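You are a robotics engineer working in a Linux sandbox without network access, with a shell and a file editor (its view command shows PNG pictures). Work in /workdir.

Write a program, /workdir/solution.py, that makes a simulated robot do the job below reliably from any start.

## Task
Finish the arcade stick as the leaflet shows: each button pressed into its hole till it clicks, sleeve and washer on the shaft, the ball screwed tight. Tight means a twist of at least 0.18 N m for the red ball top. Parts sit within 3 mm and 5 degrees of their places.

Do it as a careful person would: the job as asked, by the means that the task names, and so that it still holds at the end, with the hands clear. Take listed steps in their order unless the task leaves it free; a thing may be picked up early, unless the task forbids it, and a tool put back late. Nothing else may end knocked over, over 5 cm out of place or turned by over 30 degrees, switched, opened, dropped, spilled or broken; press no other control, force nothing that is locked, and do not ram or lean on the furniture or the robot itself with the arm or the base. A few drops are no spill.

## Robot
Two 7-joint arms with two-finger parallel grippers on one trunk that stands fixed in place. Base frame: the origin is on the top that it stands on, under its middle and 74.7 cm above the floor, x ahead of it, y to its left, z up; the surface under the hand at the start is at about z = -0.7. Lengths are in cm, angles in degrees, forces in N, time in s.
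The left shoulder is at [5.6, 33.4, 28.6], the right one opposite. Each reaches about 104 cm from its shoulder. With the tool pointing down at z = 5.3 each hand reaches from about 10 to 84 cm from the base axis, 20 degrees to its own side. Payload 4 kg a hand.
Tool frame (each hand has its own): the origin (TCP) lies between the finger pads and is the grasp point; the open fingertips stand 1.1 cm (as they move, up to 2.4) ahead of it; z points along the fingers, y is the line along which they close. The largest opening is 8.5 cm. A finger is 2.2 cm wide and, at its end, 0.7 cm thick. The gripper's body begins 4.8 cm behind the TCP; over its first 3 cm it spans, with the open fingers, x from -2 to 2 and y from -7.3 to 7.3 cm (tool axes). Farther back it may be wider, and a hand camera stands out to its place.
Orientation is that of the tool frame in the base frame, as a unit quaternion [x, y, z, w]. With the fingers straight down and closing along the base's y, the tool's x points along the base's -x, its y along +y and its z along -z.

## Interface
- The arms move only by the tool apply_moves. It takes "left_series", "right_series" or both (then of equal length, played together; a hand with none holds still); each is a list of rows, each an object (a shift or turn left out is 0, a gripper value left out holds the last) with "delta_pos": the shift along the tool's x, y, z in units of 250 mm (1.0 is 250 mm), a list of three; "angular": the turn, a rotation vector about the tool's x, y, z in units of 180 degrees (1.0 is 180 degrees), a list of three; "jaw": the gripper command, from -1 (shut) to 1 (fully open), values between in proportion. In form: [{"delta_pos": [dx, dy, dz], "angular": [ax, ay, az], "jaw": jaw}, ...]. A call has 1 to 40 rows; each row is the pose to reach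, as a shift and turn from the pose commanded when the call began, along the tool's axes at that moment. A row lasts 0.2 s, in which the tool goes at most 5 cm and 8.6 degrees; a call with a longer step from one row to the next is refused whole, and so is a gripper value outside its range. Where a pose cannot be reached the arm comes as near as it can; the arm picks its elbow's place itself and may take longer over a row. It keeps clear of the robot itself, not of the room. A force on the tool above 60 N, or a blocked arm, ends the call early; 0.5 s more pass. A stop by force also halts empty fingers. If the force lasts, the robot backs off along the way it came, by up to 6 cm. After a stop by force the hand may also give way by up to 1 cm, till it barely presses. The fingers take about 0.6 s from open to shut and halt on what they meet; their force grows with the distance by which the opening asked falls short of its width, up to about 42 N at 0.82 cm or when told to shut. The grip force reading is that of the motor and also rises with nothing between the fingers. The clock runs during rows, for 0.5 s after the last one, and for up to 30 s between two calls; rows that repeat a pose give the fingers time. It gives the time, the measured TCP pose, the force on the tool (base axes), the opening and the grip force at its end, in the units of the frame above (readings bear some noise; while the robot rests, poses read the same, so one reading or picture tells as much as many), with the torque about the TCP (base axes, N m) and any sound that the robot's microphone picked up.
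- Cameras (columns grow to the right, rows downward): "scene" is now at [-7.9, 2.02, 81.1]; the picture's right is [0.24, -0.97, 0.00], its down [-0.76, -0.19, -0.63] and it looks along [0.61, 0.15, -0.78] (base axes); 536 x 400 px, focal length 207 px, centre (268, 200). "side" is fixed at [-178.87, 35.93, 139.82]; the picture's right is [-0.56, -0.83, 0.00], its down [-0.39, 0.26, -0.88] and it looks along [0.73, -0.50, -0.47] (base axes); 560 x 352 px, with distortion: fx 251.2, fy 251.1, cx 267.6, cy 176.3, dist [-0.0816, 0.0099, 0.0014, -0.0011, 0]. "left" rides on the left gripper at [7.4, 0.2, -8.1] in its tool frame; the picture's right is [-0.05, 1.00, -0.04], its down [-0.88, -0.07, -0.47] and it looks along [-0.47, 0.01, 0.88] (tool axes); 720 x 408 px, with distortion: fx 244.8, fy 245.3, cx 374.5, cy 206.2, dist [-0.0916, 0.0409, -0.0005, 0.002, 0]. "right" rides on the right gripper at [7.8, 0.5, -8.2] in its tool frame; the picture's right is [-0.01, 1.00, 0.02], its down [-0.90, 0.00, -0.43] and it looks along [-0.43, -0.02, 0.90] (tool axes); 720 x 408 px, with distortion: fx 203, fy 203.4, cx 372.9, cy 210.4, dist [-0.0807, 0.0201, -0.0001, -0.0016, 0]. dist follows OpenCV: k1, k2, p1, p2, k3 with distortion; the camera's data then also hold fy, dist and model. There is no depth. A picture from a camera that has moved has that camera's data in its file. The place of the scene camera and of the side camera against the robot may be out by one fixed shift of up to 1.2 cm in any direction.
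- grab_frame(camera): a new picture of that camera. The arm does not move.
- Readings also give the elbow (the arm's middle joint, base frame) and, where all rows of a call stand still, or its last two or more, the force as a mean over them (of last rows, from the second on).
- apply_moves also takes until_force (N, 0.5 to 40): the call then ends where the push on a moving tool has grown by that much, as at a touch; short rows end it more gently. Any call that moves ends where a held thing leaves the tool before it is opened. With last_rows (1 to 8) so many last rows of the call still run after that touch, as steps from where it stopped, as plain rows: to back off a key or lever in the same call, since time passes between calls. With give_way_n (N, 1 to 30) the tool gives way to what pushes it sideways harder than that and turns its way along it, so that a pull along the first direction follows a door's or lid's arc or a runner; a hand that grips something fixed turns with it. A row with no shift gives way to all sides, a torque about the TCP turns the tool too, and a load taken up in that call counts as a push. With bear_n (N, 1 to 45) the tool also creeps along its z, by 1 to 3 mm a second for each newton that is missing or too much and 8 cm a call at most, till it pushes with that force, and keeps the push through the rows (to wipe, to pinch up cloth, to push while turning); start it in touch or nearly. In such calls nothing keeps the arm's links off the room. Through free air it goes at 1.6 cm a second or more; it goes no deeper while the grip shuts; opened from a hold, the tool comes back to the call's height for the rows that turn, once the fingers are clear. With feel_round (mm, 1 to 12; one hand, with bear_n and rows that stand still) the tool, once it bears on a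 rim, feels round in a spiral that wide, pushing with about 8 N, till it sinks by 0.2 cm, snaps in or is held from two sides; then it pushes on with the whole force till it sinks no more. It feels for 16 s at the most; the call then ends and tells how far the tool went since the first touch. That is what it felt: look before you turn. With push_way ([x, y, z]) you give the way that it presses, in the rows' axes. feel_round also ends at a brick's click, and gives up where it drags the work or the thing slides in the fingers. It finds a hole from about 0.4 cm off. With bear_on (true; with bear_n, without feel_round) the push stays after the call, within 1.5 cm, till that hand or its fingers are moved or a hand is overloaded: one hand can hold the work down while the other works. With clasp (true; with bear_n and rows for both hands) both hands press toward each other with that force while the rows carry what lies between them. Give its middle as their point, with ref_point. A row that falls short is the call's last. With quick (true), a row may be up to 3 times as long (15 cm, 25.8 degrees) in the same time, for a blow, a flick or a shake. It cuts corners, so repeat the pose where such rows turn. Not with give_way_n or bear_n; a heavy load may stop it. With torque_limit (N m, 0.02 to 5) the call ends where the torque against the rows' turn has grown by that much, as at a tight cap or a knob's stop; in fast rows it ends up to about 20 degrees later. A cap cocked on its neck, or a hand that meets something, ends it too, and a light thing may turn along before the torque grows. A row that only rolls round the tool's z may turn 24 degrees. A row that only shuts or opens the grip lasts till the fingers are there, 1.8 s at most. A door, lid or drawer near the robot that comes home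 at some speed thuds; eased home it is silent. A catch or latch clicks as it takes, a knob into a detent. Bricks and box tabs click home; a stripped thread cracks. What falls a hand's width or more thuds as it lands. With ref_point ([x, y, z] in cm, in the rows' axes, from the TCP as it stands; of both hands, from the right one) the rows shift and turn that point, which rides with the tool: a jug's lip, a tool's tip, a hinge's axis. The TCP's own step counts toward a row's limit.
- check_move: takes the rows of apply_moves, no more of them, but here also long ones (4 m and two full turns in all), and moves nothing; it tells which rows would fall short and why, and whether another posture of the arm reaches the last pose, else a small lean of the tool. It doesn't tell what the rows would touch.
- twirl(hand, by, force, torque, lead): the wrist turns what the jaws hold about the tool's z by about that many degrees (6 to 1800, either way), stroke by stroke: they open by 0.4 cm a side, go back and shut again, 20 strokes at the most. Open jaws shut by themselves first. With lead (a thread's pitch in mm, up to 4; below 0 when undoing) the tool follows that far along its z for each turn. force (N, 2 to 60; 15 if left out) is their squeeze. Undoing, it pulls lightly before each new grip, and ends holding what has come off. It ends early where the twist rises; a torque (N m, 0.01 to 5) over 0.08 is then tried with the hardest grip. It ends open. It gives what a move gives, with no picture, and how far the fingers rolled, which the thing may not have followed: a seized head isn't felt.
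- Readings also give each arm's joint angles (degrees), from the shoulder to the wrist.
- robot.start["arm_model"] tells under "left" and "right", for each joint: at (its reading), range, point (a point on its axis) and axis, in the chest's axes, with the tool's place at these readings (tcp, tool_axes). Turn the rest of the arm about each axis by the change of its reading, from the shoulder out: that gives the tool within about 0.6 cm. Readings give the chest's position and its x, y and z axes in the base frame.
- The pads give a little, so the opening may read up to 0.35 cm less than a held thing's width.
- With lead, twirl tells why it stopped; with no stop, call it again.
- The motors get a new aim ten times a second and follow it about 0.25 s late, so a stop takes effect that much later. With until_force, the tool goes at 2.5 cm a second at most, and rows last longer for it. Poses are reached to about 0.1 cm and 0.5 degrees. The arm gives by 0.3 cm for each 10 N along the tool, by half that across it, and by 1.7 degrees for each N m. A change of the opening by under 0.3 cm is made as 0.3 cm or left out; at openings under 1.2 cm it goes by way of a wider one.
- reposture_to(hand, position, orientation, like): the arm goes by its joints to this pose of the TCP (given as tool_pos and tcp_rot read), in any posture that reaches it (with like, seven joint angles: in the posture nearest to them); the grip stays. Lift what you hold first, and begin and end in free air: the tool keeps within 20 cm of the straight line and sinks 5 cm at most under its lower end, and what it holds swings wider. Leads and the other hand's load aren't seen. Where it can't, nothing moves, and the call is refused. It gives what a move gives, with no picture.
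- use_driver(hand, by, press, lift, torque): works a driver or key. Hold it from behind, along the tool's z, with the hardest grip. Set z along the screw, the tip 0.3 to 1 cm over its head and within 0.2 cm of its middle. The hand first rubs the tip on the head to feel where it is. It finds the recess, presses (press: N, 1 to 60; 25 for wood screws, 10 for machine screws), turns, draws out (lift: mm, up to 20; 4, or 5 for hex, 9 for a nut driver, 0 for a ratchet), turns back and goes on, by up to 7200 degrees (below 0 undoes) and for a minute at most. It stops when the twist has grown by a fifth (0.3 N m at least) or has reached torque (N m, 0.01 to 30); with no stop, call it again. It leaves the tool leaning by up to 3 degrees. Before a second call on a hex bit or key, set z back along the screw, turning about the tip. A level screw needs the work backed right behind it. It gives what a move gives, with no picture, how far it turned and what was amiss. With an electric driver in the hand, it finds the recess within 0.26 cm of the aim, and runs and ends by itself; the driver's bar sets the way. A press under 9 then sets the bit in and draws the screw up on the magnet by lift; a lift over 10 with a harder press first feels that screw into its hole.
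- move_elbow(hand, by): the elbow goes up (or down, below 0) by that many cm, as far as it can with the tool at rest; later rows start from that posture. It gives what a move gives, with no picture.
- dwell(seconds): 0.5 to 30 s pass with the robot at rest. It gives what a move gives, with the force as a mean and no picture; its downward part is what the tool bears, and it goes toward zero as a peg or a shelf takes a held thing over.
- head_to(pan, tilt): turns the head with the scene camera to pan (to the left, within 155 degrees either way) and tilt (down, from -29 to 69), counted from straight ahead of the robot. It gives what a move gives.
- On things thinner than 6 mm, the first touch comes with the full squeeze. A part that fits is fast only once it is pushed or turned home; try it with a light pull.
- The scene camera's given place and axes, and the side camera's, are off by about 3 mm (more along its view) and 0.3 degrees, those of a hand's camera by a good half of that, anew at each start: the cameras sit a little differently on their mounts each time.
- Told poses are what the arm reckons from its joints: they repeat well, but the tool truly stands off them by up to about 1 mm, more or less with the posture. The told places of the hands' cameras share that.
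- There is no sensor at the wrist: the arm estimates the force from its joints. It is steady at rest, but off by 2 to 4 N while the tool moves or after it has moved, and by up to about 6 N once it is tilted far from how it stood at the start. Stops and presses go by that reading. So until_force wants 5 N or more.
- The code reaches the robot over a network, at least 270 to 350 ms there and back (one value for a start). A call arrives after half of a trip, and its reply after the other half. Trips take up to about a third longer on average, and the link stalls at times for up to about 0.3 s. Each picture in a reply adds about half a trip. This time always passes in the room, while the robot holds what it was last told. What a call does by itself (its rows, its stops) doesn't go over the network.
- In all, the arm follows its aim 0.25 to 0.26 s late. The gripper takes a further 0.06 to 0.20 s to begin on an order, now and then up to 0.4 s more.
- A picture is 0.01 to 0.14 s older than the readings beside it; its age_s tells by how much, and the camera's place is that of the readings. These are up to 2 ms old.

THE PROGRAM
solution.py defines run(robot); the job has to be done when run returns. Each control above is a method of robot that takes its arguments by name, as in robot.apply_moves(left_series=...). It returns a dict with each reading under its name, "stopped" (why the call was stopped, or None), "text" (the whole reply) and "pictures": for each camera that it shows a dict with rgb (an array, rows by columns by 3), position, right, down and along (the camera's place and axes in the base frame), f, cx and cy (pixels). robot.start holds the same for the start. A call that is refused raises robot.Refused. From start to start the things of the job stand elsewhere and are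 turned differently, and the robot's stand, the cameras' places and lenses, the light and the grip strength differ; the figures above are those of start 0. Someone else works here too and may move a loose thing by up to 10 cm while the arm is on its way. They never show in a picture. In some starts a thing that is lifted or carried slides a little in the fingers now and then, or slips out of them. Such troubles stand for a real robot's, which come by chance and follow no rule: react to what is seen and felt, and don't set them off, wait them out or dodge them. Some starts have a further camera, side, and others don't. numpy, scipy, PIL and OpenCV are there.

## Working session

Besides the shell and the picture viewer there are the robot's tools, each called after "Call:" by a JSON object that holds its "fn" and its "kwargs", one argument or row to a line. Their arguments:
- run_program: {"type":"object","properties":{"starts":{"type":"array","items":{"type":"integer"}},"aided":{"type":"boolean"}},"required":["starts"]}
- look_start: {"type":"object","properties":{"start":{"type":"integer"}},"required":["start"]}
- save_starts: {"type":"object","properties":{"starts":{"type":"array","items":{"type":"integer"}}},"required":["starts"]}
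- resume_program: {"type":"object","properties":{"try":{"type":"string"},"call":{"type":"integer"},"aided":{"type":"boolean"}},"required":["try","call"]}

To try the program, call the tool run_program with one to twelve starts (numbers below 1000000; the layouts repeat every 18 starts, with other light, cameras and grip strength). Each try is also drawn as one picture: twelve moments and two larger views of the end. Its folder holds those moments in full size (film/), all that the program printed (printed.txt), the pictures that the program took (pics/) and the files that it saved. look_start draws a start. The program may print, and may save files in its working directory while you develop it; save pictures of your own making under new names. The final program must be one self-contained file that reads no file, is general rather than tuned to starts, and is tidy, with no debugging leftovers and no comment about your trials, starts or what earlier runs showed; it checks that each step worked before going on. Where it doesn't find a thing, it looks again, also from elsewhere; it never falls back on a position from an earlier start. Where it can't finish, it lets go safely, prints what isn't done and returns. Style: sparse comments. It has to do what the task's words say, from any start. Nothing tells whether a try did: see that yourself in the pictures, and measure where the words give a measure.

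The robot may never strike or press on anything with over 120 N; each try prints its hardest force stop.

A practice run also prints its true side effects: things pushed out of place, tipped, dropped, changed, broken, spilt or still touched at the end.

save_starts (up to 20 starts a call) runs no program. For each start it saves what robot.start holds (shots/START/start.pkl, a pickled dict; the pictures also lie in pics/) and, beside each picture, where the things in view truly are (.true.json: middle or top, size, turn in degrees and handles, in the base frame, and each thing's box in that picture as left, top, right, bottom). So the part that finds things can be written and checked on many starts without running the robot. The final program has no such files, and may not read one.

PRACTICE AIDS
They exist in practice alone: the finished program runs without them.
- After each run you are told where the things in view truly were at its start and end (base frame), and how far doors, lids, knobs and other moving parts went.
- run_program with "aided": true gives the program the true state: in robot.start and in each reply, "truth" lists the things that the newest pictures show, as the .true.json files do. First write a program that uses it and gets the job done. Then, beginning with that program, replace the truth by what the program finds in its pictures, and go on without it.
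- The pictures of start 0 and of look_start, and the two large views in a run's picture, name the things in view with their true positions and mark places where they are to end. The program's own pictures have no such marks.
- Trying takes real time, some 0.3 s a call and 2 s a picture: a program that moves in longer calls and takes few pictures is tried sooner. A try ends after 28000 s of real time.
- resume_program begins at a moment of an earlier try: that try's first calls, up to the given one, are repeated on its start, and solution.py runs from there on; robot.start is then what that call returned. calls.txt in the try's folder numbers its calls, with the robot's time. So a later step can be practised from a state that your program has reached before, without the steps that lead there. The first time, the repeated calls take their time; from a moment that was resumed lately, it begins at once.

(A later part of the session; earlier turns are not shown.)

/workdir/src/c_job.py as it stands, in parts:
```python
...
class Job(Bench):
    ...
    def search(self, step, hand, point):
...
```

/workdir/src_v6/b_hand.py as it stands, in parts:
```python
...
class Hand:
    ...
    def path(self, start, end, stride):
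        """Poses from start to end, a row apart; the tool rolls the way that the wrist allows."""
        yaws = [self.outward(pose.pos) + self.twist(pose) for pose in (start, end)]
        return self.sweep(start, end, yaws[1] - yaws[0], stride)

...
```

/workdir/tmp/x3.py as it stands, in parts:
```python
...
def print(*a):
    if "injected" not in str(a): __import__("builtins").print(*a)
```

View /workdir/tmp/m7205a.png

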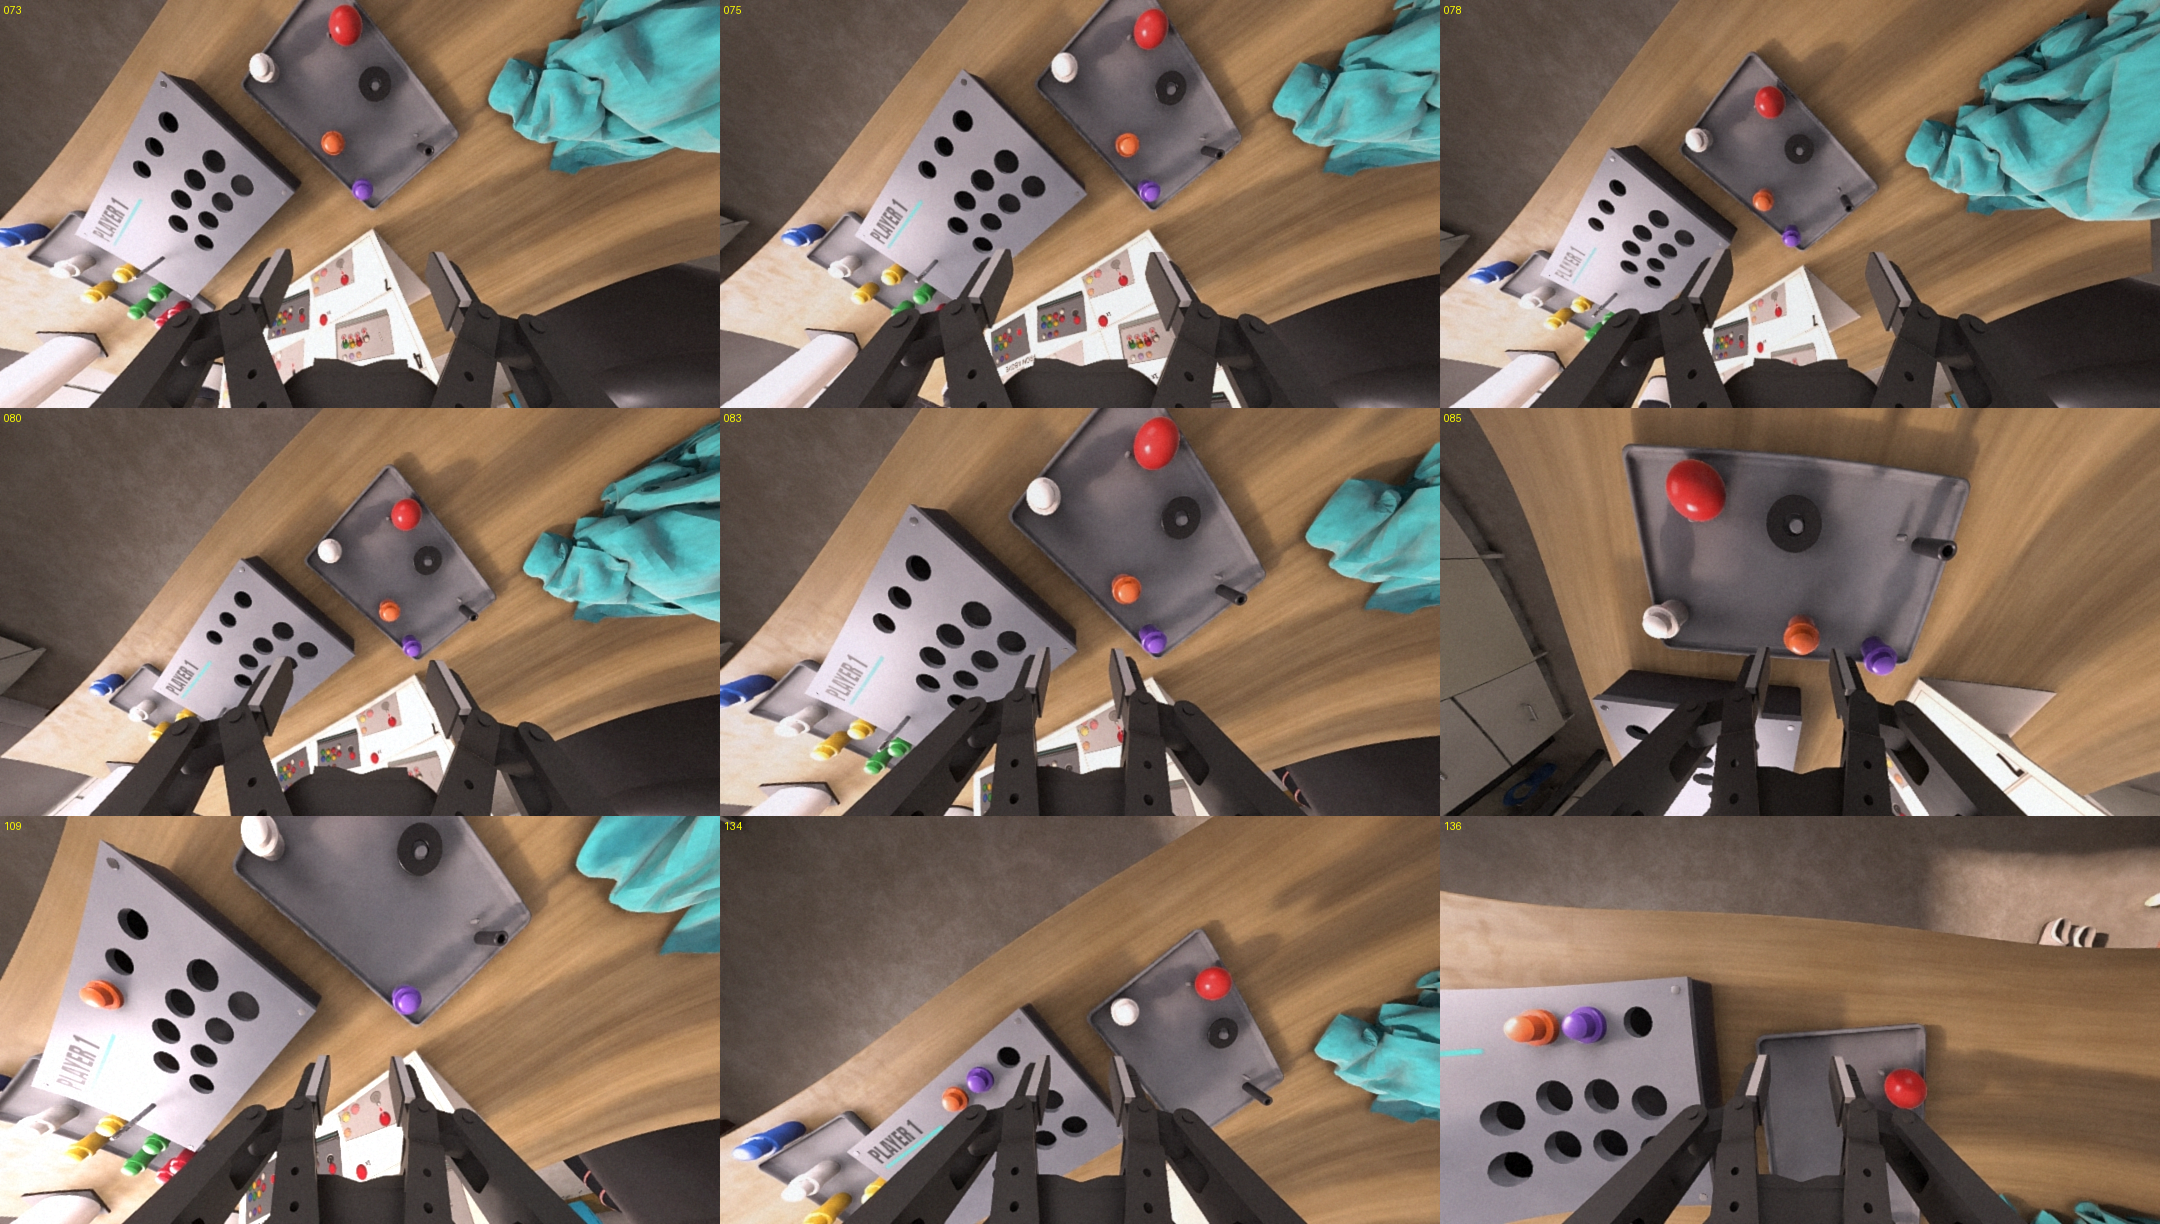

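View /workdir/tmp/m7205b.png

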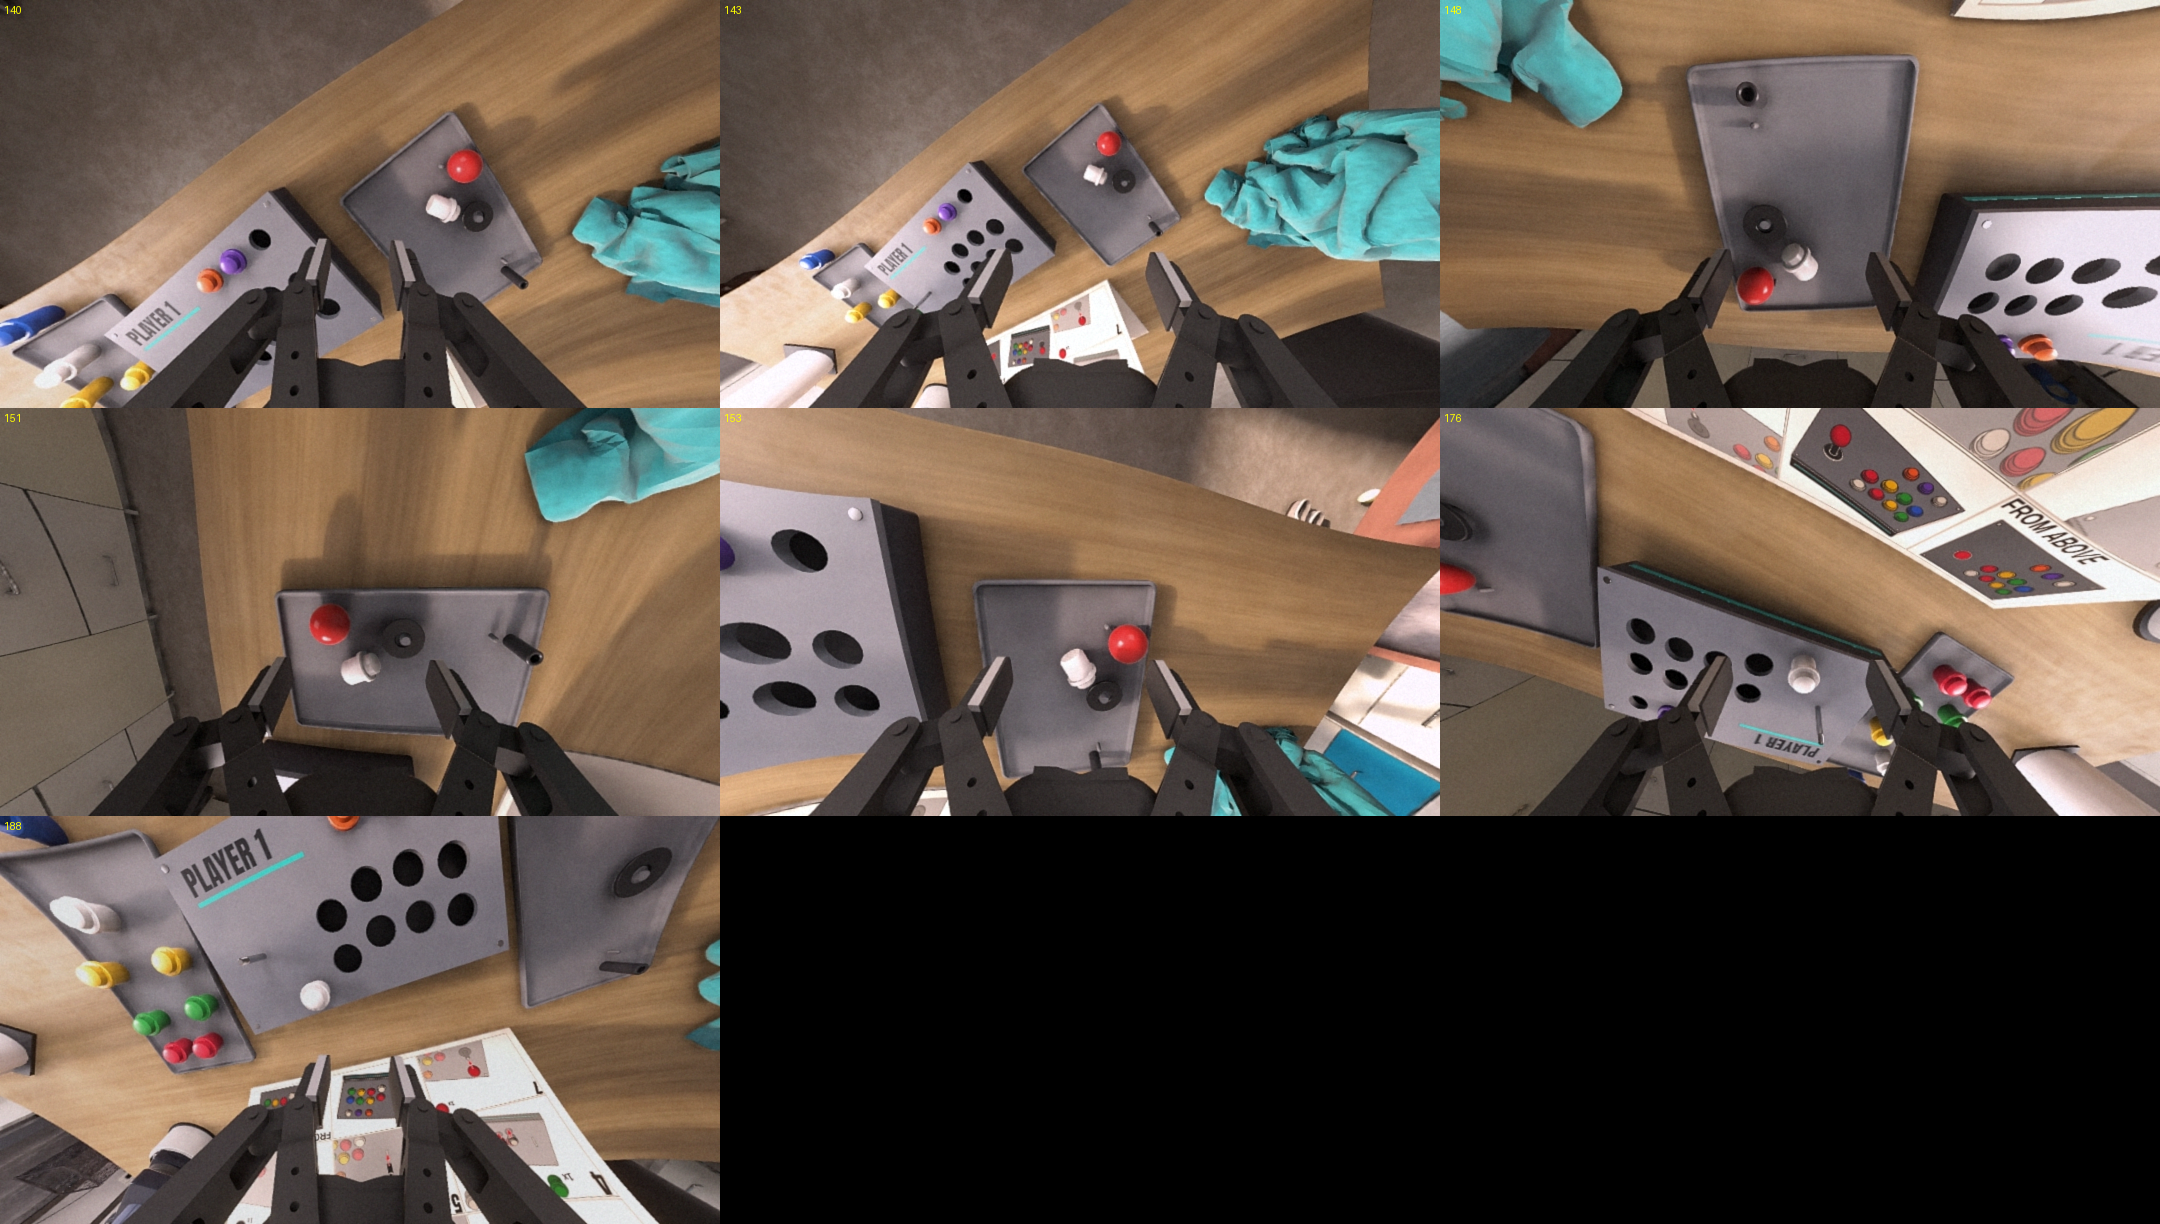

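```bash
cd /workdir && python3 - <<'E'
import os,re
used={int(m.group(1)) for d in os.listdir('runs') if (m:=re.search(r'start(\d+)',d))}
if os.path.isdir('shots'): used|={int(d) for d in os.listdir('shots') if d.isdigit()}
c=[102,103,104,105,106,107,531012,277213,88214,700215,333016,905417]
print([(s,s%18,s in used) for s in c])
E
```

```text
[(102, 12, False), (103, 13, False), (104, 14, False), (105, 15, False), (106, 16, False), (107, 17, False), (531012, 12, False), (277213, 13, False), (88214, 14, False), (700215, 15, False), (333016, 16, False), (905417, 17, False)]
```

Call:
{"fn": "run_program", "kwargs": {
  "starts": [102,103,104,105,106,107,531012,277213,88214,700215,333016,905417]
}}

```text
start 102: the program ran to its end; ended at 968 s after 383 calls; force stops 0; side effects: none; picture: runs/036_start102/film.png
truly, at the start (base frame, cm): arcade stick case middle [54.0, -2.1, 4.4], turned 52.0 degrees; shaft sleeve middle [68.1, -25.0, 2.2], turned -172.0 degrees; dust washer middle [73.5, -21.1, 1.5], turned 130.0 degrees; large red button middle [28.1, 18.0, 2.2], turned -122.0 degrees; large yellow button middle [27.6, 11.9, 2.2], turned -86.0 degrees; large green button middle [24.1, 7.3, 2.2], turned 104.0 degrees; large blue button middle [28.0, 3.9, 2.2], turned -43.0 degrees; large white button middle [35.4, 16.4, 2.2], turned -68.0 degrees; large red button middle [39.8, 20.5, 2.2], turned 126.0 degrees; large yellow button middle [34.1, 24.0, 2.2], turned -105.0 degrees; large green button middle [33.3, 8.6, 2.2], turned 97.0 degrees; small orange button middle [62.0, -18.7, 2.2], turned -159.0 degrees; small purple button middle [68.1, -16.7, 2.2], turned 150.0 degrees; small white button middle [72.3, -9.8, 2.2],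 turned 179.0 degrees; red ball top middle [79.2, -18.1, 2.2], turned 10.0 degrees; arcade stick leaflet middle [32.7, -24.5, 13.3], turned 145.0 degrees
truly, at the end (base frame, cm): arcade stick case middle [54.0, -2.1, 4.4], turned 52.0 degrees; shaft sleeve middle [49.8, -10.4, 6.2], turned -152.0 degrees; dust washer middle [49.7, -10.5, 4.7], turned 174.0 degrees; large red button middle [58.7, -2.2, 4.2], turned -144.0 degrees; large yellow button middle [55.3, 0.5, 4.2], turned -91.0 degrees; large green button middle [57.8, 3.6, 4.2], turned -170.0 degrees; large blue button middle [60.7, 6.4, 4.2], turned 62.0 degrees; large white button middle [57.3, -6.2, 4.2], turned -70.0 degrees; large red button middle [53.9, -3.6, 4.2], turned 177.0 degrees; large yellow button middle [61.2, 0.9, 4.2], turned -98.0 degrees; large green button middle [64.1, 3.7, 4.2], turned 132.0 degrees; small orange button middle [50.8, 4.1, 4.2], turned -75.0 degrees; small purple button middle [53.2, 7.2, 4.2], turned 175.0 degrees; small white button middle [55.7, 10.3, 4.2], turned -95.0 degrees; red ball top middle [49.7, -10.4, 9.5], turned -8.0 degrees

start 103: the program ran to its end; ended at 977 s after 380 calls; force stops 0; side effects: none; picture: runs/036_start103/film.png
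truly, at the start (base frame, cm): arcade stick case middle [46.9, -8.2, 4.0], turned -41.0 degrees; shaft sleeve middle [65.5, -33.7, 1.8], turned -4.0 degrees; dust washer middle [68.8, -30.2, 1.1], turned -51.0 degrees; large red button middle [28.5, 9.6, 1.8], turned -74.0 degrees; large yellow button middle [31.0, 14.0, 1.8], turned 45.0 degrees; large green button middle [19.8, 11.5, 1.8], turned 28.0 degrees; large blue button middle [39.3, 17.1, 1.8], turned -179.0 degrees; large white button middle [24.9, 15.0, 1.8], turned 173.0 degrees; large red button middle [34.7, 22.2, 1.8], turned 18.0 degrees; large yellow button middle [27.1, 20.2, 1.8], turned -65.0 degrees; large green button middle [23.3, 5.5, 1.8], turned -166.0 degrees; small orange button middle [58.4, -32.1, 1.8], turned 53.0 degrees; small purple button middle [61.9, -26.1, 1.8], turned 90.0 degrees; small white button middle [66.9, -21.0, 1.8], turned -138.0 degrees; red ball top middle [72.4, -26.7, 1.8], turned -70.0 degrees; arcade stick leaflet middle [26.3, -25.1, 12.9], turned 138.0 degrees
truly, at the end (base frame, cm): arcade stick case middle [46.9, -8.2, 4.0], turned -41.0 degrees; shaft sleeve middle [38.8, -3.5, 5.8], turned 8.0 degrees; dust washer middle [38.9, -3.6, 4.3], turned -27.0 degrees; large red button middle [45.5, -8.0, 3.8], turned -42.0 degrees; large yellow button middle [49.4, -9.6, 3.8], turned 32.0 degrees; large green button middle [52.2, -18.6, 3.8], turned 48.0 degrees; large blue button middle [55.0, -15.4, 3.8], turned 32.0 degrees; large white button middle [42.6, -11.3, 3.8], turned 131.0 degrees; large red button middle [46.6, -12.9, 3.8], turned 45.0 degrees; large yellow button middle [49.6, -15.5, 3.8], turned 172.0 degrees; large green button middle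 [52.4, -12.3, 3.8], turned -164.0 degrees; small orange button middle [53.2, -5.3, 3.8], turned 61.0 degrees; small purple button middle [56.2, -7.9, 3.8], turned 104.0 degrees; small white button middle [59.2, -10.6, 3.8], turned -140.0 degrees; red ball top middle [38.8, -3.5, 9.1], turned -122.0 degrees; teal t-shirt middle [72.6, -59.2, 4.0], its own corners (two of the hem, then the upper outer ends) [[79.0, -52.3, -0.1], [73.1, -61.2, -0.2], [70.0, -44.2, 0.8], [81.7, -59.0, -0.3]], the middle of its top edge [62.3, -64.1, 0.1], 12% lying open

start 104: the program ran to its end; ended at 971 s after 390 calls; force stops 0; side effects: none; picture: runs/036_start104/film.png
truly, at the start (base frame, cm): arcade stick case middle [50.3, -6.1, 3.6], turned -45.0 degrees; shaft sleeve middle [66.5, -31.2, 1.3], turned 33.0 degrees; dust washer middle [73.4, -27.1, 0.6], turned -57.0 degrees; large red button middle [29.4, 16.4, 1.3], turned 45.0 degrees; large yellow button middle [35.5, 18.9, 1.3], turned -173.0 degrees; large green button middle [24.5, 10.9, 1.3], turned 167.0 degrees; large blue button middle [47.4, 23.2, 0.8], turned 120.0 degrees; large white button middle [33.9, 7.1, 1.3], turned -19.0 degrees; large red button middle [37.3, 11.3, 1.3], turned -10.0 degrees; large yellow button middle [28.3, 4.1, 1.3], turned -9.0 degrees; large green button middle [40.7, 20.6, 1.3], turned 37.0 degrees; small orange button middle [60.3, -26.2, 1.3], turned 3.0 degrees; small purple button middle [74.0, -18.7, 1.3], turned 80.0 degrees; small white button middle [69.0, -18.3, 1.3], turned 6.0 degrees; red ball top middle [78.0, -23.8, 1.3], turned 115.0 degrees; arcade stick leaflet middle [30.9, -23.9, 12.4], turned 130.0 degrees
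truly, at the end (base frame, cm): arcade stick case middle [50.3, -6.1, 3.6], turned -45.0 degrees; shaft sleeve middle [42.6, -0.9, 5.3], turned 102.0 degrees; dust washer middle [42.6, -0.9, 3.8], turned -6.0 degrees; large red button middle [49.6, -10.7, 3.3], turned 105.0 degrees; large yellow button middle [52.7, -7.7, 3.3], turned 173.0 degrees; large green button middle [54.8, -16.8, 3.3], turned 168.0 degrees; large blue button middle [57.8, -13.8, 3.3], turned 38.0 degrees; large white button middle [45.8, -8.9, 3.3], turned -75.0 degrees; large red button middle [48.9, -5.8, 3.3], turned -53.0 degrees; large yellow button middle [52.4, -13.6, 3.3], turned 44.0 degrees; large green button middle [55.5, -10.5, 3.3], turned -9.0 degrees; small orange button middle [56.8, -3.6, 3.3], turned 23.0 degrees; small purple button middle [59.6, -6.5, 3.3], turned 58.0 degrees; small white button middle [62.4, -9.3, 3.3], turned -47.0 degrees; red ball top middle [42.5, -0.8, 8.7], turned 135.0 degrees

start 105: the program ran to its end; ended at 998 s after 382 calls; force stops 0; side effects: none; picture: runs/036_start105/film.png
truly, at the start (base frame, cm): arcade stick case middle [51.4, -2.3, 3.5], turned 51.0 degrees; shaft sleeve middle [61.2, -28.0, 1.3], turned 66.0 degrees; dust washer middle [69.3, -24.7, 0.6], turned -55.0 degrees; large red button middle [29.1, 11.6, 1.3], turned 34.0 degrees; large yellow button middle [31.1, 18.3, 1.3], turned -13.0 degrees; large green button middle [31.7, 25.0, 1.3], turned 159.0 degrees; large blue button middle [45.7, 18.8, 0.8], turned 113.0 degrees; large white button middle [19.0, 9.1, 1.3], turned 28.0 degrees; large red button middle [24.7, 6.6, 1.3], turned -110.0 degrees; large yellow button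 middle [24.7, 21.5, 1.3], turned 68.0 degrees; large green button middle [22.7, 16.0, 1.3], turned -50.0 degrees; small orange button middle [70.5, -14.9, 1.3], turned 41.0 degrees; small purple button middle [63.5, -20.0, 1.3], turned 96.0 degrees; small white button middle [60.1, -23.1, 1.3], turned -119.0 degrees; red ball top middle [75.1, -21.4, 1.3], turned 131.0 degrees; button tray middle [26.8, 16.7, -0.3], turned 144.0 degrees
truly, at the end (base frame, cm): arcade stick case middle [51.4, -2.3, 3.5], turned 51.0 degrees; shaft sleeve middle [47.1, -10.6, 5.3], turned 130.0 degrees; dust washer middle [47.1, -10.6, 3.8], turned -6.0 degrees; large red button middle [56.0, -2.4, 3.3], turned 4.0 degrees; large yellow button middle [52.7, 0.3, 3.3], turned -31.0 degrees; large green button middle [61.5, 3.4, 3.3], turned 151.0 degrees; large blue button middle [58.2, 6.1, 3.3], turned 141.0 degrees; large white button middle [54.6, -6.4, 3.3], turned -56.0 degrees; large red button middle [51.3, -3.7, 3.3], turned -96.0 degrees; large yellow button middle [58.5, 0.7, 3.3], turned -77.0 degrees; large green button middle [55.2, 3.4, 3.3], turned -89.0 degrees; small orange button middle [48.2, 3.9, 3.3], turned 68.0 degrees; small purple button middle [50.7, 7.0, 3.3], turned 119.0 degrees; small white button middle [53.2, 10.1, 3.3], turned -75.0 degrees; red ball top middle [47.1, -10.6, 8.7], turned -136.0 degrees

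start 106: the program ran to its end; ended at 958 s after 380 calls; force stops 0; side effects: none; picture: runs/036_start106/film.png
truly, at the start (base frame, cm): arcade stick case middle [43.0, -0.9, 4.2], turned 53.0 degrees; shaft sleeve middle [63.3, -27.8, 2.0], turned 122.0 degrees; dust washer middle [66.4, -22.7, 1.2], turned -47.0 degrees; large red button middle [15.7, 20.3, 1.9], turned 121.0 degrees; large yellow button middle [25.0, 30.6, 1.9], turned -80.0 degrees; large green button middle [13.5, 14.3, 1.9], turned 118.0 degrees; large blue button middle [28.7, 20.3, 1.9], turned 157.0 degrees; large white button middle [20.2, 21.5, 1.9], turned -4.0 degrees; large red button middle [19.7, 10.2, 1.9], turned 10.0 degrees; large yellow button middle [40.1, 20.1, 1.4], turned 6.0 degrees; large green button middle [25.1, 13.5, 1.9], turned 97.0 degrees; small orange button middle [65.9, -12.3, 1.9], turned 133.0 degrees; small purple button middle [53.2, -24.2, 1.9], turned -7.0 degrees; small white button middle [60.4, -16.8, 1.9], turned 146.0 degrees; red ball top middle [72.0, -19.3, 1.9], turned 167.0 degrees; arcade stick leaflet middle [23.5, -24.8, 13.0], turned 141.0 degrees
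truly, at the end (base frame, cm): arcade stick case middle [43.0, -0.9, 4.2], turned 53.0 degrees; shaft sleeve middle [38.9, -9.4, 6.0], turned 154.0 degrees; dust washer middle [38.9, -9.4, 4.4], turned -17.0 degrees; large red button middle [47.6, -0.9, 3.9], turned 164.0 degrees; large yellow button middle [44.1, 1.7, 3.9], turned -92.0 degrees; large green button middle [52.9, 5.2, 3.9], turned -30.0 degrees; large blue button middle [49.4, 7.8, 3.9], turned 66.0 degrees; large white button middle [46.3, -4.9, 3.9], turned -57.0 degrees; large red button middle [42.9, -2.3, 3.9], turned -20.0 degrees; large yellow button middle [50.0, 2.3, 3.9], turned 12.0 degrees; large green button middle [46.5, 4.9, 3.9], turned -12.0 degrees; small orange button middle [39.5, 5.2, 3.9], turned 150.0 degrees; small purple button middle [41.9, 8.4, 3.9], turned -12.0 degrees; small white button middle [44.3, 11.6, 3.9], turned -124.0 degrees; red ball top middle [38.9, -9.4, 9.3], turned -134.0 degrees; teal t-shirt middle [75.8, -50.9, 4.1], its own corners (two of the hem, then the upper outer ends) [[81.1, -43.1, 0.1], [76.5, -52.8, -0.1], [70.9, -36.5, 1.0], [84.7, -49.3, -0.1]], the middle of its top edge [66.3, -57.4, 0.2], 12% lying open

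start 107: the program ran to its end; ended at 951 s after 379 calls; force stops 0; side effects: none; picture: runs/036_start107/film.png
truly, at the start (base frame, cm): arcade stick case middle [45.0, -0.9, 4.0], turned 135.0 degrees; shaft sleeve middle [61.4, -27.8, 1.8], turned 91.0 degrees; dust washer middle [67.7, -23.5, 1.1], turned -38.0 degrees; large red button middle [26.7, 19.9, 1.8], turned -126.0 degrees; large yellow button middle [25.6, 12.5, 1.8], turned 179.0 degrees; large green button middle [15.1, 12.3, 1.8], turned 145.0 degrees; large blue button middle [40.5, 25.4, 1.3], turned -74.0 degrees; large white button middle [31.4, 18.3, 1.8], turned 34.0 degrees; large red button middle [20.8, 8.6, 1.8], turned -140.0 degrees; large yellow button middle [28.9, 24.2, 1.8], turned 95.0 degrees; large green button middle [21.3, 18.0, 1.8], turned -32.0 degrees; small orange button middle [67.5, -10.8, 1.8], turned -172.0 degrees; small purple button middle [57.8, -23.6, 1.8], turned 138.0 degrees; small white button middle [60.9, -21.1, 1.8], turned 1.0 degrees; red ball top middle [70.2, -18.6, 1.8], turned 150.0 degrees; arcade stick leaflet middle [23.3, -18.9, 12.9], turned 141.0 degrees
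truly, at the end (base frame, cm): arcade stick case middle [44.9, -1.1, 4.0], turned 134.0 degrees; shaft sleeve middle [52.6, -6.4, 5.8], turned 131.0 degrees; dust washer middle [52.7, -6.4, 4.3], turned -26.0 degrees; large red button middle [45.6, 3.5, 3.8], turned 178.0 degrees; large yellow button middle [42.5, 0.5, 3.8], turned 110.0 degrees; large green button middle [40.4, 9.7, 3.8], turned 118.0 degrees; large blue button middle [37.4, 6.7, 3.8], turned -166.0 degrees; large white button middle [49.4, 1.6, 3.8], turned 77.0 degrees; large red button middle [46.3, -1.4, 3.8], turned -177.0 degrees; large yellow button middle [42.8, 6.4, 3.8], turned 32.0 degrees; large green button middle [39.7, 3.4, 3.8], turned -69.0 degrees; small orange button middle [38.3, -3.5, 3.8], turned -148.0 degrees; small purple button middle [35.6, -0.7, 3.8], turned -127.0 degrees; small white button middle [32.8, 2.2, 3.8], turned 90.0 degrees; red ball top middle [52.6, -6.4, 9.2], turned 158.0 degrees; teal t-shirt middle [72.8, -52.5, 4.0], its own corners (two of the hem, then the upper outer ends) [[78.7, -45.2, -0.1], [73.4, -54.5, -0.2], [69.1, -37.7, 0.8], [81.8, -51.7, -0.3]], the middle of its top edge [62.8, -58.2, 0.1], 12% lying open

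start 531012: the program ran to its end; ended at 954 s after 381 calls; force stops 0; side effects: none; picture: runs/036_start531012/film.png
truly, at the start (base frame, cm): arcade stick case middle [54.0, -2.1, 4.4], turned 52.0 degrees; shaft sleeve middle [68.1, -25.0, 2.2], turned -172.0 degrees; dust washer middle [73.5, -21.1, 1.5], turned 130.0 degrees; large red button middle [28.1, 18.0, 2.2], turned -122.0 degrees; large yellow button middle [27.6, 11.9, 2.2], turned -86.0 degrees; large green button middle [24.1, 7.3, 2.2], turned 104.0 degrees; large blue button middle [28.0, 3.9, 2.2], turned -43.0 degrees; large white button middle [35.4, 16.4, 2.2], turned -68.0 degrees; large red button middle [39.8, 20.5, 2.2], turned 126.0 degrees; large yellow button middle [34.1, 24.0, 2.2], turned -105.0 degrees; large green button middle [33.3, 8.6, 2.2], turned 97.0 degrees; small orange button middle [62.0, -18.7, 2.2], turned -159.0 degrees; small purple button middle [68.1, -16.7, 2.2], turned 150.0 degrees; small white button middle [72.3, -9.8, 2.2], turned 179.0 degrees; red ball top middle [79.2, -18.1, 2.2], turned 10.0 degrees; arcade stick leaflet middle [32.7, -24.5, 13.3], turned 145.0 degrees
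truly, at the end (base frame, cm): arcade stick case middle [54.0, -2.1, 4.4], turned 52.0 degrees; shaft sleeve middle [49.7, -10.5, 6.2], turned -148.0 degrees; dust washer middle [49.7, -10.5, 4.7], turned 169.0 degrees; large red button middle [58.7, -2.2, 4.2], turned -143.0 degrees; large yellow button middle [55.3, 0.4, 4.2], turned -123.0 degrees; large green button middle [64.1, 3.7, 4.2], turned 157.0 degrees; large blue button middle [60.7, 6.3, 4.2], turned 51.0 degrees; large white button middle [57.3, -6.2, 4.2], turned -70.0 degrees; large red button middle [53.9, -3.6, 4.2], turned 74.0 degrees; large yellow button middle [61.1, 0.9, 4.2], turned -56.0 degrees; large green button middle [57.8, 3.6, 4.2], turned 165.0 degrees; small orange button middle [50.7, 4.0, 4.2], turned -67.0 degrees; small purple button middle [53.2, 7.2, 4.2], turned 175.0 degrees; small white button middle [55.7, 10.3, 4.2], turned -95.0 degrees; red ball top middle [49.7, -10.5, 9.5], turned 100.0 degrees; arcade stick leaflet middle [32.7, -24.5, 13.3], turned 145.0 degrees

start 277213: the program ran to its end; ended at 958 s after 375 calls; force stops 0; side effects: none; picture: runs/036_start277213/film.png
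truly, at the start (base frame, cm): arcade stick case middle [46.9, -8.2, 4.0], turned -41.0 degrees; shaft sleeve middle [65.5, -33.7, 1.8], turned -4.0 degrees; dust washer middle [68.8, -30.2, 1.1], turned -51.0 degrees; large red button middle [28.5, 9.6, 1.8], turned -74.0 degrees; large yellow button middle [31.0, 14.0, 1.8], turned 45.0 degrees; large green button middle [19.8, 11.5, 1.8], turned 28.0 degrees; large blue button middle [39.3, 17.1, 1.8], turned -179.0 degrees; large white button middle [24.9, 15.0, 1.8], turned 173.0 degrees; large red button middle [34.7, 22.2, 1.8], turned 18.0 degrees; large yellow button middle [27.1, 20.2, 1.8], turned -65.0 degrees; large green button middle [23.3, 5.5, 1.8], turned -166.0 degrees; small orange button middle [58.4, -32.1, 1.8], turned 53.0 degrees; small purple button middle [61.9, -26.1, 1.8], turned 90.0 degrees; small white button middle [66.9, -21.0, 1.8], turned -138.0 degrees; red ball top middle [72.4, -26.7, 1.8], turned -70.0 degrees; arcade stick leaflet middle [26.3, -25.1, 12.9], turned 138.0 degrees
truly, at the end (base frame, cm): arcade stick case middle [46.9, -8.2, 4.0], turned -41.0 degrees; shaft sleeve middle [38.8, -3.5, 5.8], turned 9.0 degrees; dust washer middle [38.8, -3.5, 4.3], turned -14.0 degrees; large red button middle [45.5, -8.0, 3.8], turned -43.0 degrees; large yellow button middle [49.4, -9.6, 3.8], turned 32.0 degrees; large green button middle [52.4, -12.3, 3.8], turned -66.0 degrees; large blue button middle [55.0, -15.4, 3.8], turned 33.0 degrees; large white button middle [42.6, -11.3, 3.8], turned 131.0 degrees; large red button middle [46.5, -12.9, 3.8], turned 48.0 degrees; large yellow button middle [49.5, -15.5, 3.8], turned 164.0 degrees; large green button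 middle [52.2, -18.6, 3.8], turned -167.0 degrees; small orange button middle [53.2, -5.3, 3.8], turned 66.0 degrees; small purple button middle [56.2, -7.9, 3.8], turned 113.0 degrees; small white button middle [59.2, -10.6, 3.8], turned -128.0 degrees; red ball top middle [38.8, -3.5, 9.1], turned -47.0 degrees; teal t-shirt middle [72.6, -59.2, 4.0], its own corners (two of the hem, then the upper outer ends) [[79.0, -52.3, -0.1], [73.1, -61.2, -0.2], [70.0, -44.2, 0.8], [81.7, -59.0, -0.3]], the middle of its top edge [62.3, -64.1, 0.1], 12% lying open

start 88214: the program ran to its end; ended at 960 s after 390 calls; force stops 0; side effects: none; picture: runs/036_start88214/film.png
truly, at the start (base frame, cm): arcade stick case middle [50.3, -6.1, 3.6], turned -45.0 degrees; shaft sleeve middle [66.5, -31.2, 1.3], turned 33.0 degrees; dust washer middle [73.4, -27.1, 0.6], turned -57.0 degrees; large red button middle [29.4, 16.4, 1.3], turned 45.0 degrees; large yellow button middle [35.5, 18.9, 1.3], turned -173.0 degrees; large green button middle [24.5, 10.9, 1.3], turned 167.0 degrees; large blue button middle [47.4, 23.2, 0.8], turned 120.0 degrees; large white button middle [33.9, 7.1, 1.3], turned -19.0 degrees; large red button middle [37.3, 11.3, 1.3], turned -10.0 degrees; large yellow button middle [28.3, 4.1, 1.3], turned -9.0 degrees; large green button middle [40.7, 20.6, 1.3], turned 37.0 degrees; small orange button middle [60.3, -26.2, 1.3], turned 3.0 degrees; small purple button middle [74.0, -18.7, 1.3], turned 80.0 degrees; small white button middle [69.0, -18.3, 1.3], turned 6.0 degrees; red ball top middle [78.0, -23.8, 1.3], turned 115.0 degrees; arcade stick leaflet middle [30.9, -23.9, 12.4], turned 130.0 degrees
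truly, at the end (base frame, cm): arcade stick case middle [50.3, -6.1, 3.6], turned -45.0 degrees; shaft sleeve middle [42.6, -0.9, 5.3], turned 108.0 degrees; dust washer middle [42.5, -1.0, 3.8], turned -6.0 degrees; large red button middle [49.6, -10.7, 3.3], turned 66.0 degrees; large yellow button middle [52.7, -7.7, 3.3], turned 171.0 degrees; large green button middle [55.5, -10.6, 3.3], turned 172.0 degrees; large blue button middle [57.9, -13.8, 3.3], turned 36.0 degrees; large white button middle [45.8, -8.9, 3.3], turned -79.0 degrees; large red button middle [48.9, -5.9, 3.3], turned 36.0 degrees; large yellow button middle [52.4, -13.6, 3.3], turned 54.0 degrees; large green button middle [54.8, -16.9, 3.3], turned -69.0 degrees; small orange button middle [56.8, -3.6, 3.3], turned 87.0 degrees; small purple button middle [59.6, -6.5, 3.3], turned 59.0 degrees; small white button middle [62.4, -9.3, 3.3], turned -42.0 degrees; red ball top middle [42.5, -0.9, 8.7], turned 158.0 degrees

start 700215: the program ran to its end; ended at 1038 s after 396 calls; force stops 0; side effects: none; picture: runs/036_start700215/film.png
truly, at the start (base frame, cm): arcade stick case middle [51.4, -2.3, 3.5], turned 51.0 degrees; shaft sleeve middle [61.2, -28.0, 1.3], turned 66.0 degrees; dust washer middle [69.4, -24.7, 0.6], turned -55.0 degrees; large red button middle [29.1, 11.6, 1.3], turned 34.0 degrees; large yellow button middle [31.1, 18.3, 1.3], turned -13.0 degrees; large green button middle [31.7, 25.0, 1.3], turned 159.0 degrees; large blue button middle [45.7, 18.8, 0.8], turned 113.0 degrees; large white button middle [19.0, 9.1, 1.3], turned 28.0 degrees; large red button middle [24.7, 6.7, 1.3], turned -110.0 degrees; large yellow button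 middle [24.7, 21.5, 1.3], turned 68.0 degrees; large green button middle [22.7, 16.0, 1.3], turned -50.0 degrees; small orange button middle [70.5, -14.9, 1.3], turned 41.0 degrees; small purple button middle [63.5, -20.0, 1.3], turned 96.0 degrees; small white button middle [60.1, -23.1, 1.3], turned -119.0 degrees; red ball top middle [75.1, -21.4, 1.3], turned 131.0 degrees; button tray middle [26.8, 16.7, -0.3], turned 144.0 degrees
truly, at the end (base frame, cm): arcade stick case middle [51.4, -2.3, 3.5], turned 51.0 degrees; shaft sleeve middle [47.0, -10.6, 5.3], turned 137.0 degrees; dust washer middle [47.0, -10.5, 3.8], turned -13.0 degrees; large red button middle [56.0, -2.4, 3.3], turned 9.0 degrees; large yellow button middle [52.7, 0.3, 3.3], turned -39.0 degrees; large green button middle [61.5, 3.4, 3.3], turned -177.0 degrees; large blue button middle [58.1, 6.1, 3.3], turned 156.0 degrees; large white button middle [54.6, -6.4, 3.3], turned -55.0 degrees; large red button middle [51.3, -3.7, 3.3], turned -96.0 degrees; large yellow button middle [58.5, 0.7, 3.3], turned -6.0 degrees; large green button middle [55.2, 3.4, 3.3], turned -87.0 degrees; small orange button middle [48.1, 3.9, 3.3], turned 67.0 degrees; small purple button middle [50.6, 7.0, 3.3], turned 136.0 degrees; small white button middle [53.1, 10.1, 3.3], turned -85.0 degrees; red ball top middle [47.0, -10.6, 8.7], turned -167.0 degrees

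start 333016: the program ran to its end; ended at 992 s after 387 calls; force stops 0; side effects: none; picture: runs/036_start333016/film.png
truly, at the start (base frame, cm): arcade stick case middle [43.0, -0.9, 4.2], turned 53.0 degrees; shaft sleeve middle [63.3, -27.8, 2.0], turned 122.0 degrees; dust washer middle [66.4, -22.7, 1.2], turned -47.0 degrees; large red button middle [15.7, 20.3, 1.9], turned 121.0 degrees; large yellow button middle [25.0, 30.6, 1.9], turned -80.0 degrees; large green button middle [13.5, 14.3, 1.9], turned 118.0 degrees; large blue button middle [28.7, 20.3, 1.9], turned 157.0 degrees; large white button middle [20.2, 21.5, 1.9], turned -4.0 degrees; large red button middle [19.7, 10.2, 1.9], turned 10.0 degrees; large yellow button middle [40.1, 20.1, 1.4], turned 6.0 degrees; large green button middle [25.1, 13.5, 1.9], turned 97.0 degrees; small orange button middle [65.9, -12.3, 1.9], turned 133.0 degrees; small purple button middle [53.2, -24.2, 1.9], turned -7.0 degrees; small white button middle [60.4, -16.8, 1.9], turned 146.0 degrees; red ball top middle [72.0, -19.3, 1.9], turned 167.0 degrees; arcade stick leaflet middle [23.5, -24.8, 13.0], turned 141.0 degrees
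truly, at the end (base frame, cm): arcade stick case middle [42.9, -0.9, 4.2], turned 53.0 degrees; shaft sleeve middle [38.8, -9.4, 6.0], turned 171.0 degrees; dust washer middle [38.8, -9.4, 4.4], turned 14.0 degrees; large red button middle [47.5, -0.9, 3.9], turned 164.0 degrees; large yellow button middle [44.1, 1.7, 3.9], turned -123.0 degrees; large green button middle [52.8, 5.2, 3.9], turned -30.0 degrees; large blue button middle [49.4, 7.7, 3.9], turned 55.0 degrees; large white button middle [46.3, -4.9, 3.9], turned -61.0 degrees; large red button middle [42.8, -2.3, 3.9], turned -105.0 degrees; large yellow button middle [49.9, 2.3, 3.9], turned 97.0 degrees; large green button middle [46.5, 4.9, 3.9], turned -12.0 degrees; small orange button middle [39.5, 5.2, 3.9], turned 150.0 degrees; small purple button middle [41.9, 8.4, 3.9], turned 16.0 degrees; small white button middle [44.3, 11.6, 3.9], turned -141.0 degrees; red ball top middle [38.8, -9.3, 9.3], turned -138.0 degrees; teal t-shirt middle [75.8, -50.9, 4.1], its own corners (two of the hem, then the upper outer ends) [[81.1, -43.1, 0.1], [76.5, -52.8, -0.1], [70.9, -36.5, 1.0], [84.7, -49.3, -0.1]], the middle of its top edge [66.3, -57.4, 0.2], 12% lying open

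start 905417: the program ran to its end; ended at 973 s after 380 calls; force stops 0; side effects: none; picture: runs/036_start905417/film.png
truly, at the start (base frame, cm): arcade stick case middle [45.0, -0.9, 4.0], turned 135.0 degrees; shaft sleeve middle [61.4, -27.8, 1.8], turned 91.0 degrees; dust washer middle [67.7, -23.5, 1.1], turned -38.0 degrees; large red button middle [26.7, 19.9, 1.8], turned -126.0 degrees; large yellow button middle [25.6, 12.5, 1.8], turned 179.0 degrees; large green button middle [15.1, 12.3, 1.8], turned 145.0 degrees; large blue button middle [40.5, 25.4, 1.3], turned -74.0 degrees; large white button middle [31.4, 18.3, 1.8], turned 34.0 degrees; large red button middle [20.8, 8.6, 1.8], turned -140.0 degrees; large yellow button middle [28.9, 24.2, 1.8], turned 95.0 degrees; large green button middle [21.3, 18.0, 1.8], turned -32.0 degrees; small orange button middle [67.5, -10.8, 1.8], turned -172.0 degrees; small purple button middle [57.8, -23.6, 1.8], turned 138.0 degrees; small white button middle [60.9, -21.1, 1.8], turned 1.0 degrees; red ball top middle [70.2, -18.6, 1.8], turned 150.0 degrees; arcade stick leaflet middle [23.3, -18.9, 12.9], turned 141.0 degrees
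truly, at the end (base frame, cm): arcade stick case middle [45.0, -0.9, 4.0], turned 135.0 degrees; shaft sleeve middle [52.8, -6.2, 5.8], turned 132.0 degrees; dust washer middle [52.8, -6.2, 4.3], turned -26.0 degrees; large red button middle [45.7, 3.7, 3.8], turned 176.0 degrees; large yellow button middle [42.6, 0.6, 3.8], turned 118.0 degrees; large green button middle [39.8, 3.5, 3.8], turned -169.0 degrees; large blue button middle [37.4, 6.7, 3.8], turned -165.0 degrees; large white button middle [49.5, 1.8, 3.8], turned 58.0 degrees; large red button middle [46.4, -1.2, 3.8], turned -177.0 degrees; large yellow button middle [42.8, 6.5, 3.8], turned 35.0 degrees; large green button middle [40.5, 9.8, 3.8], turned -84.0 degrees; small orange button middle [38.5, -3.5, 3.8], turned -168.0 degrees; small purple button middle [35.7, -0.6, 3.8], turned -125.0 degrees; small white button middle [32.9, 2.2, 3.8], turned 81.0 degrees; red ball top middle [52.8, -6.2, 9.2], turned 158.0 degrees; teal t-shirt middle [72.8, -52.5, 4.0], its own corners (two of the hem, then the upper outer ends) [[78.7, -45.2, -0.1], [73.4, -54.5, -0.2], [69.1, -37.7, 0.8], [81.8, -51.7, -0.3]], the middle of its top edge [62.8, -58.2, 0.1], 12% lying open
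```

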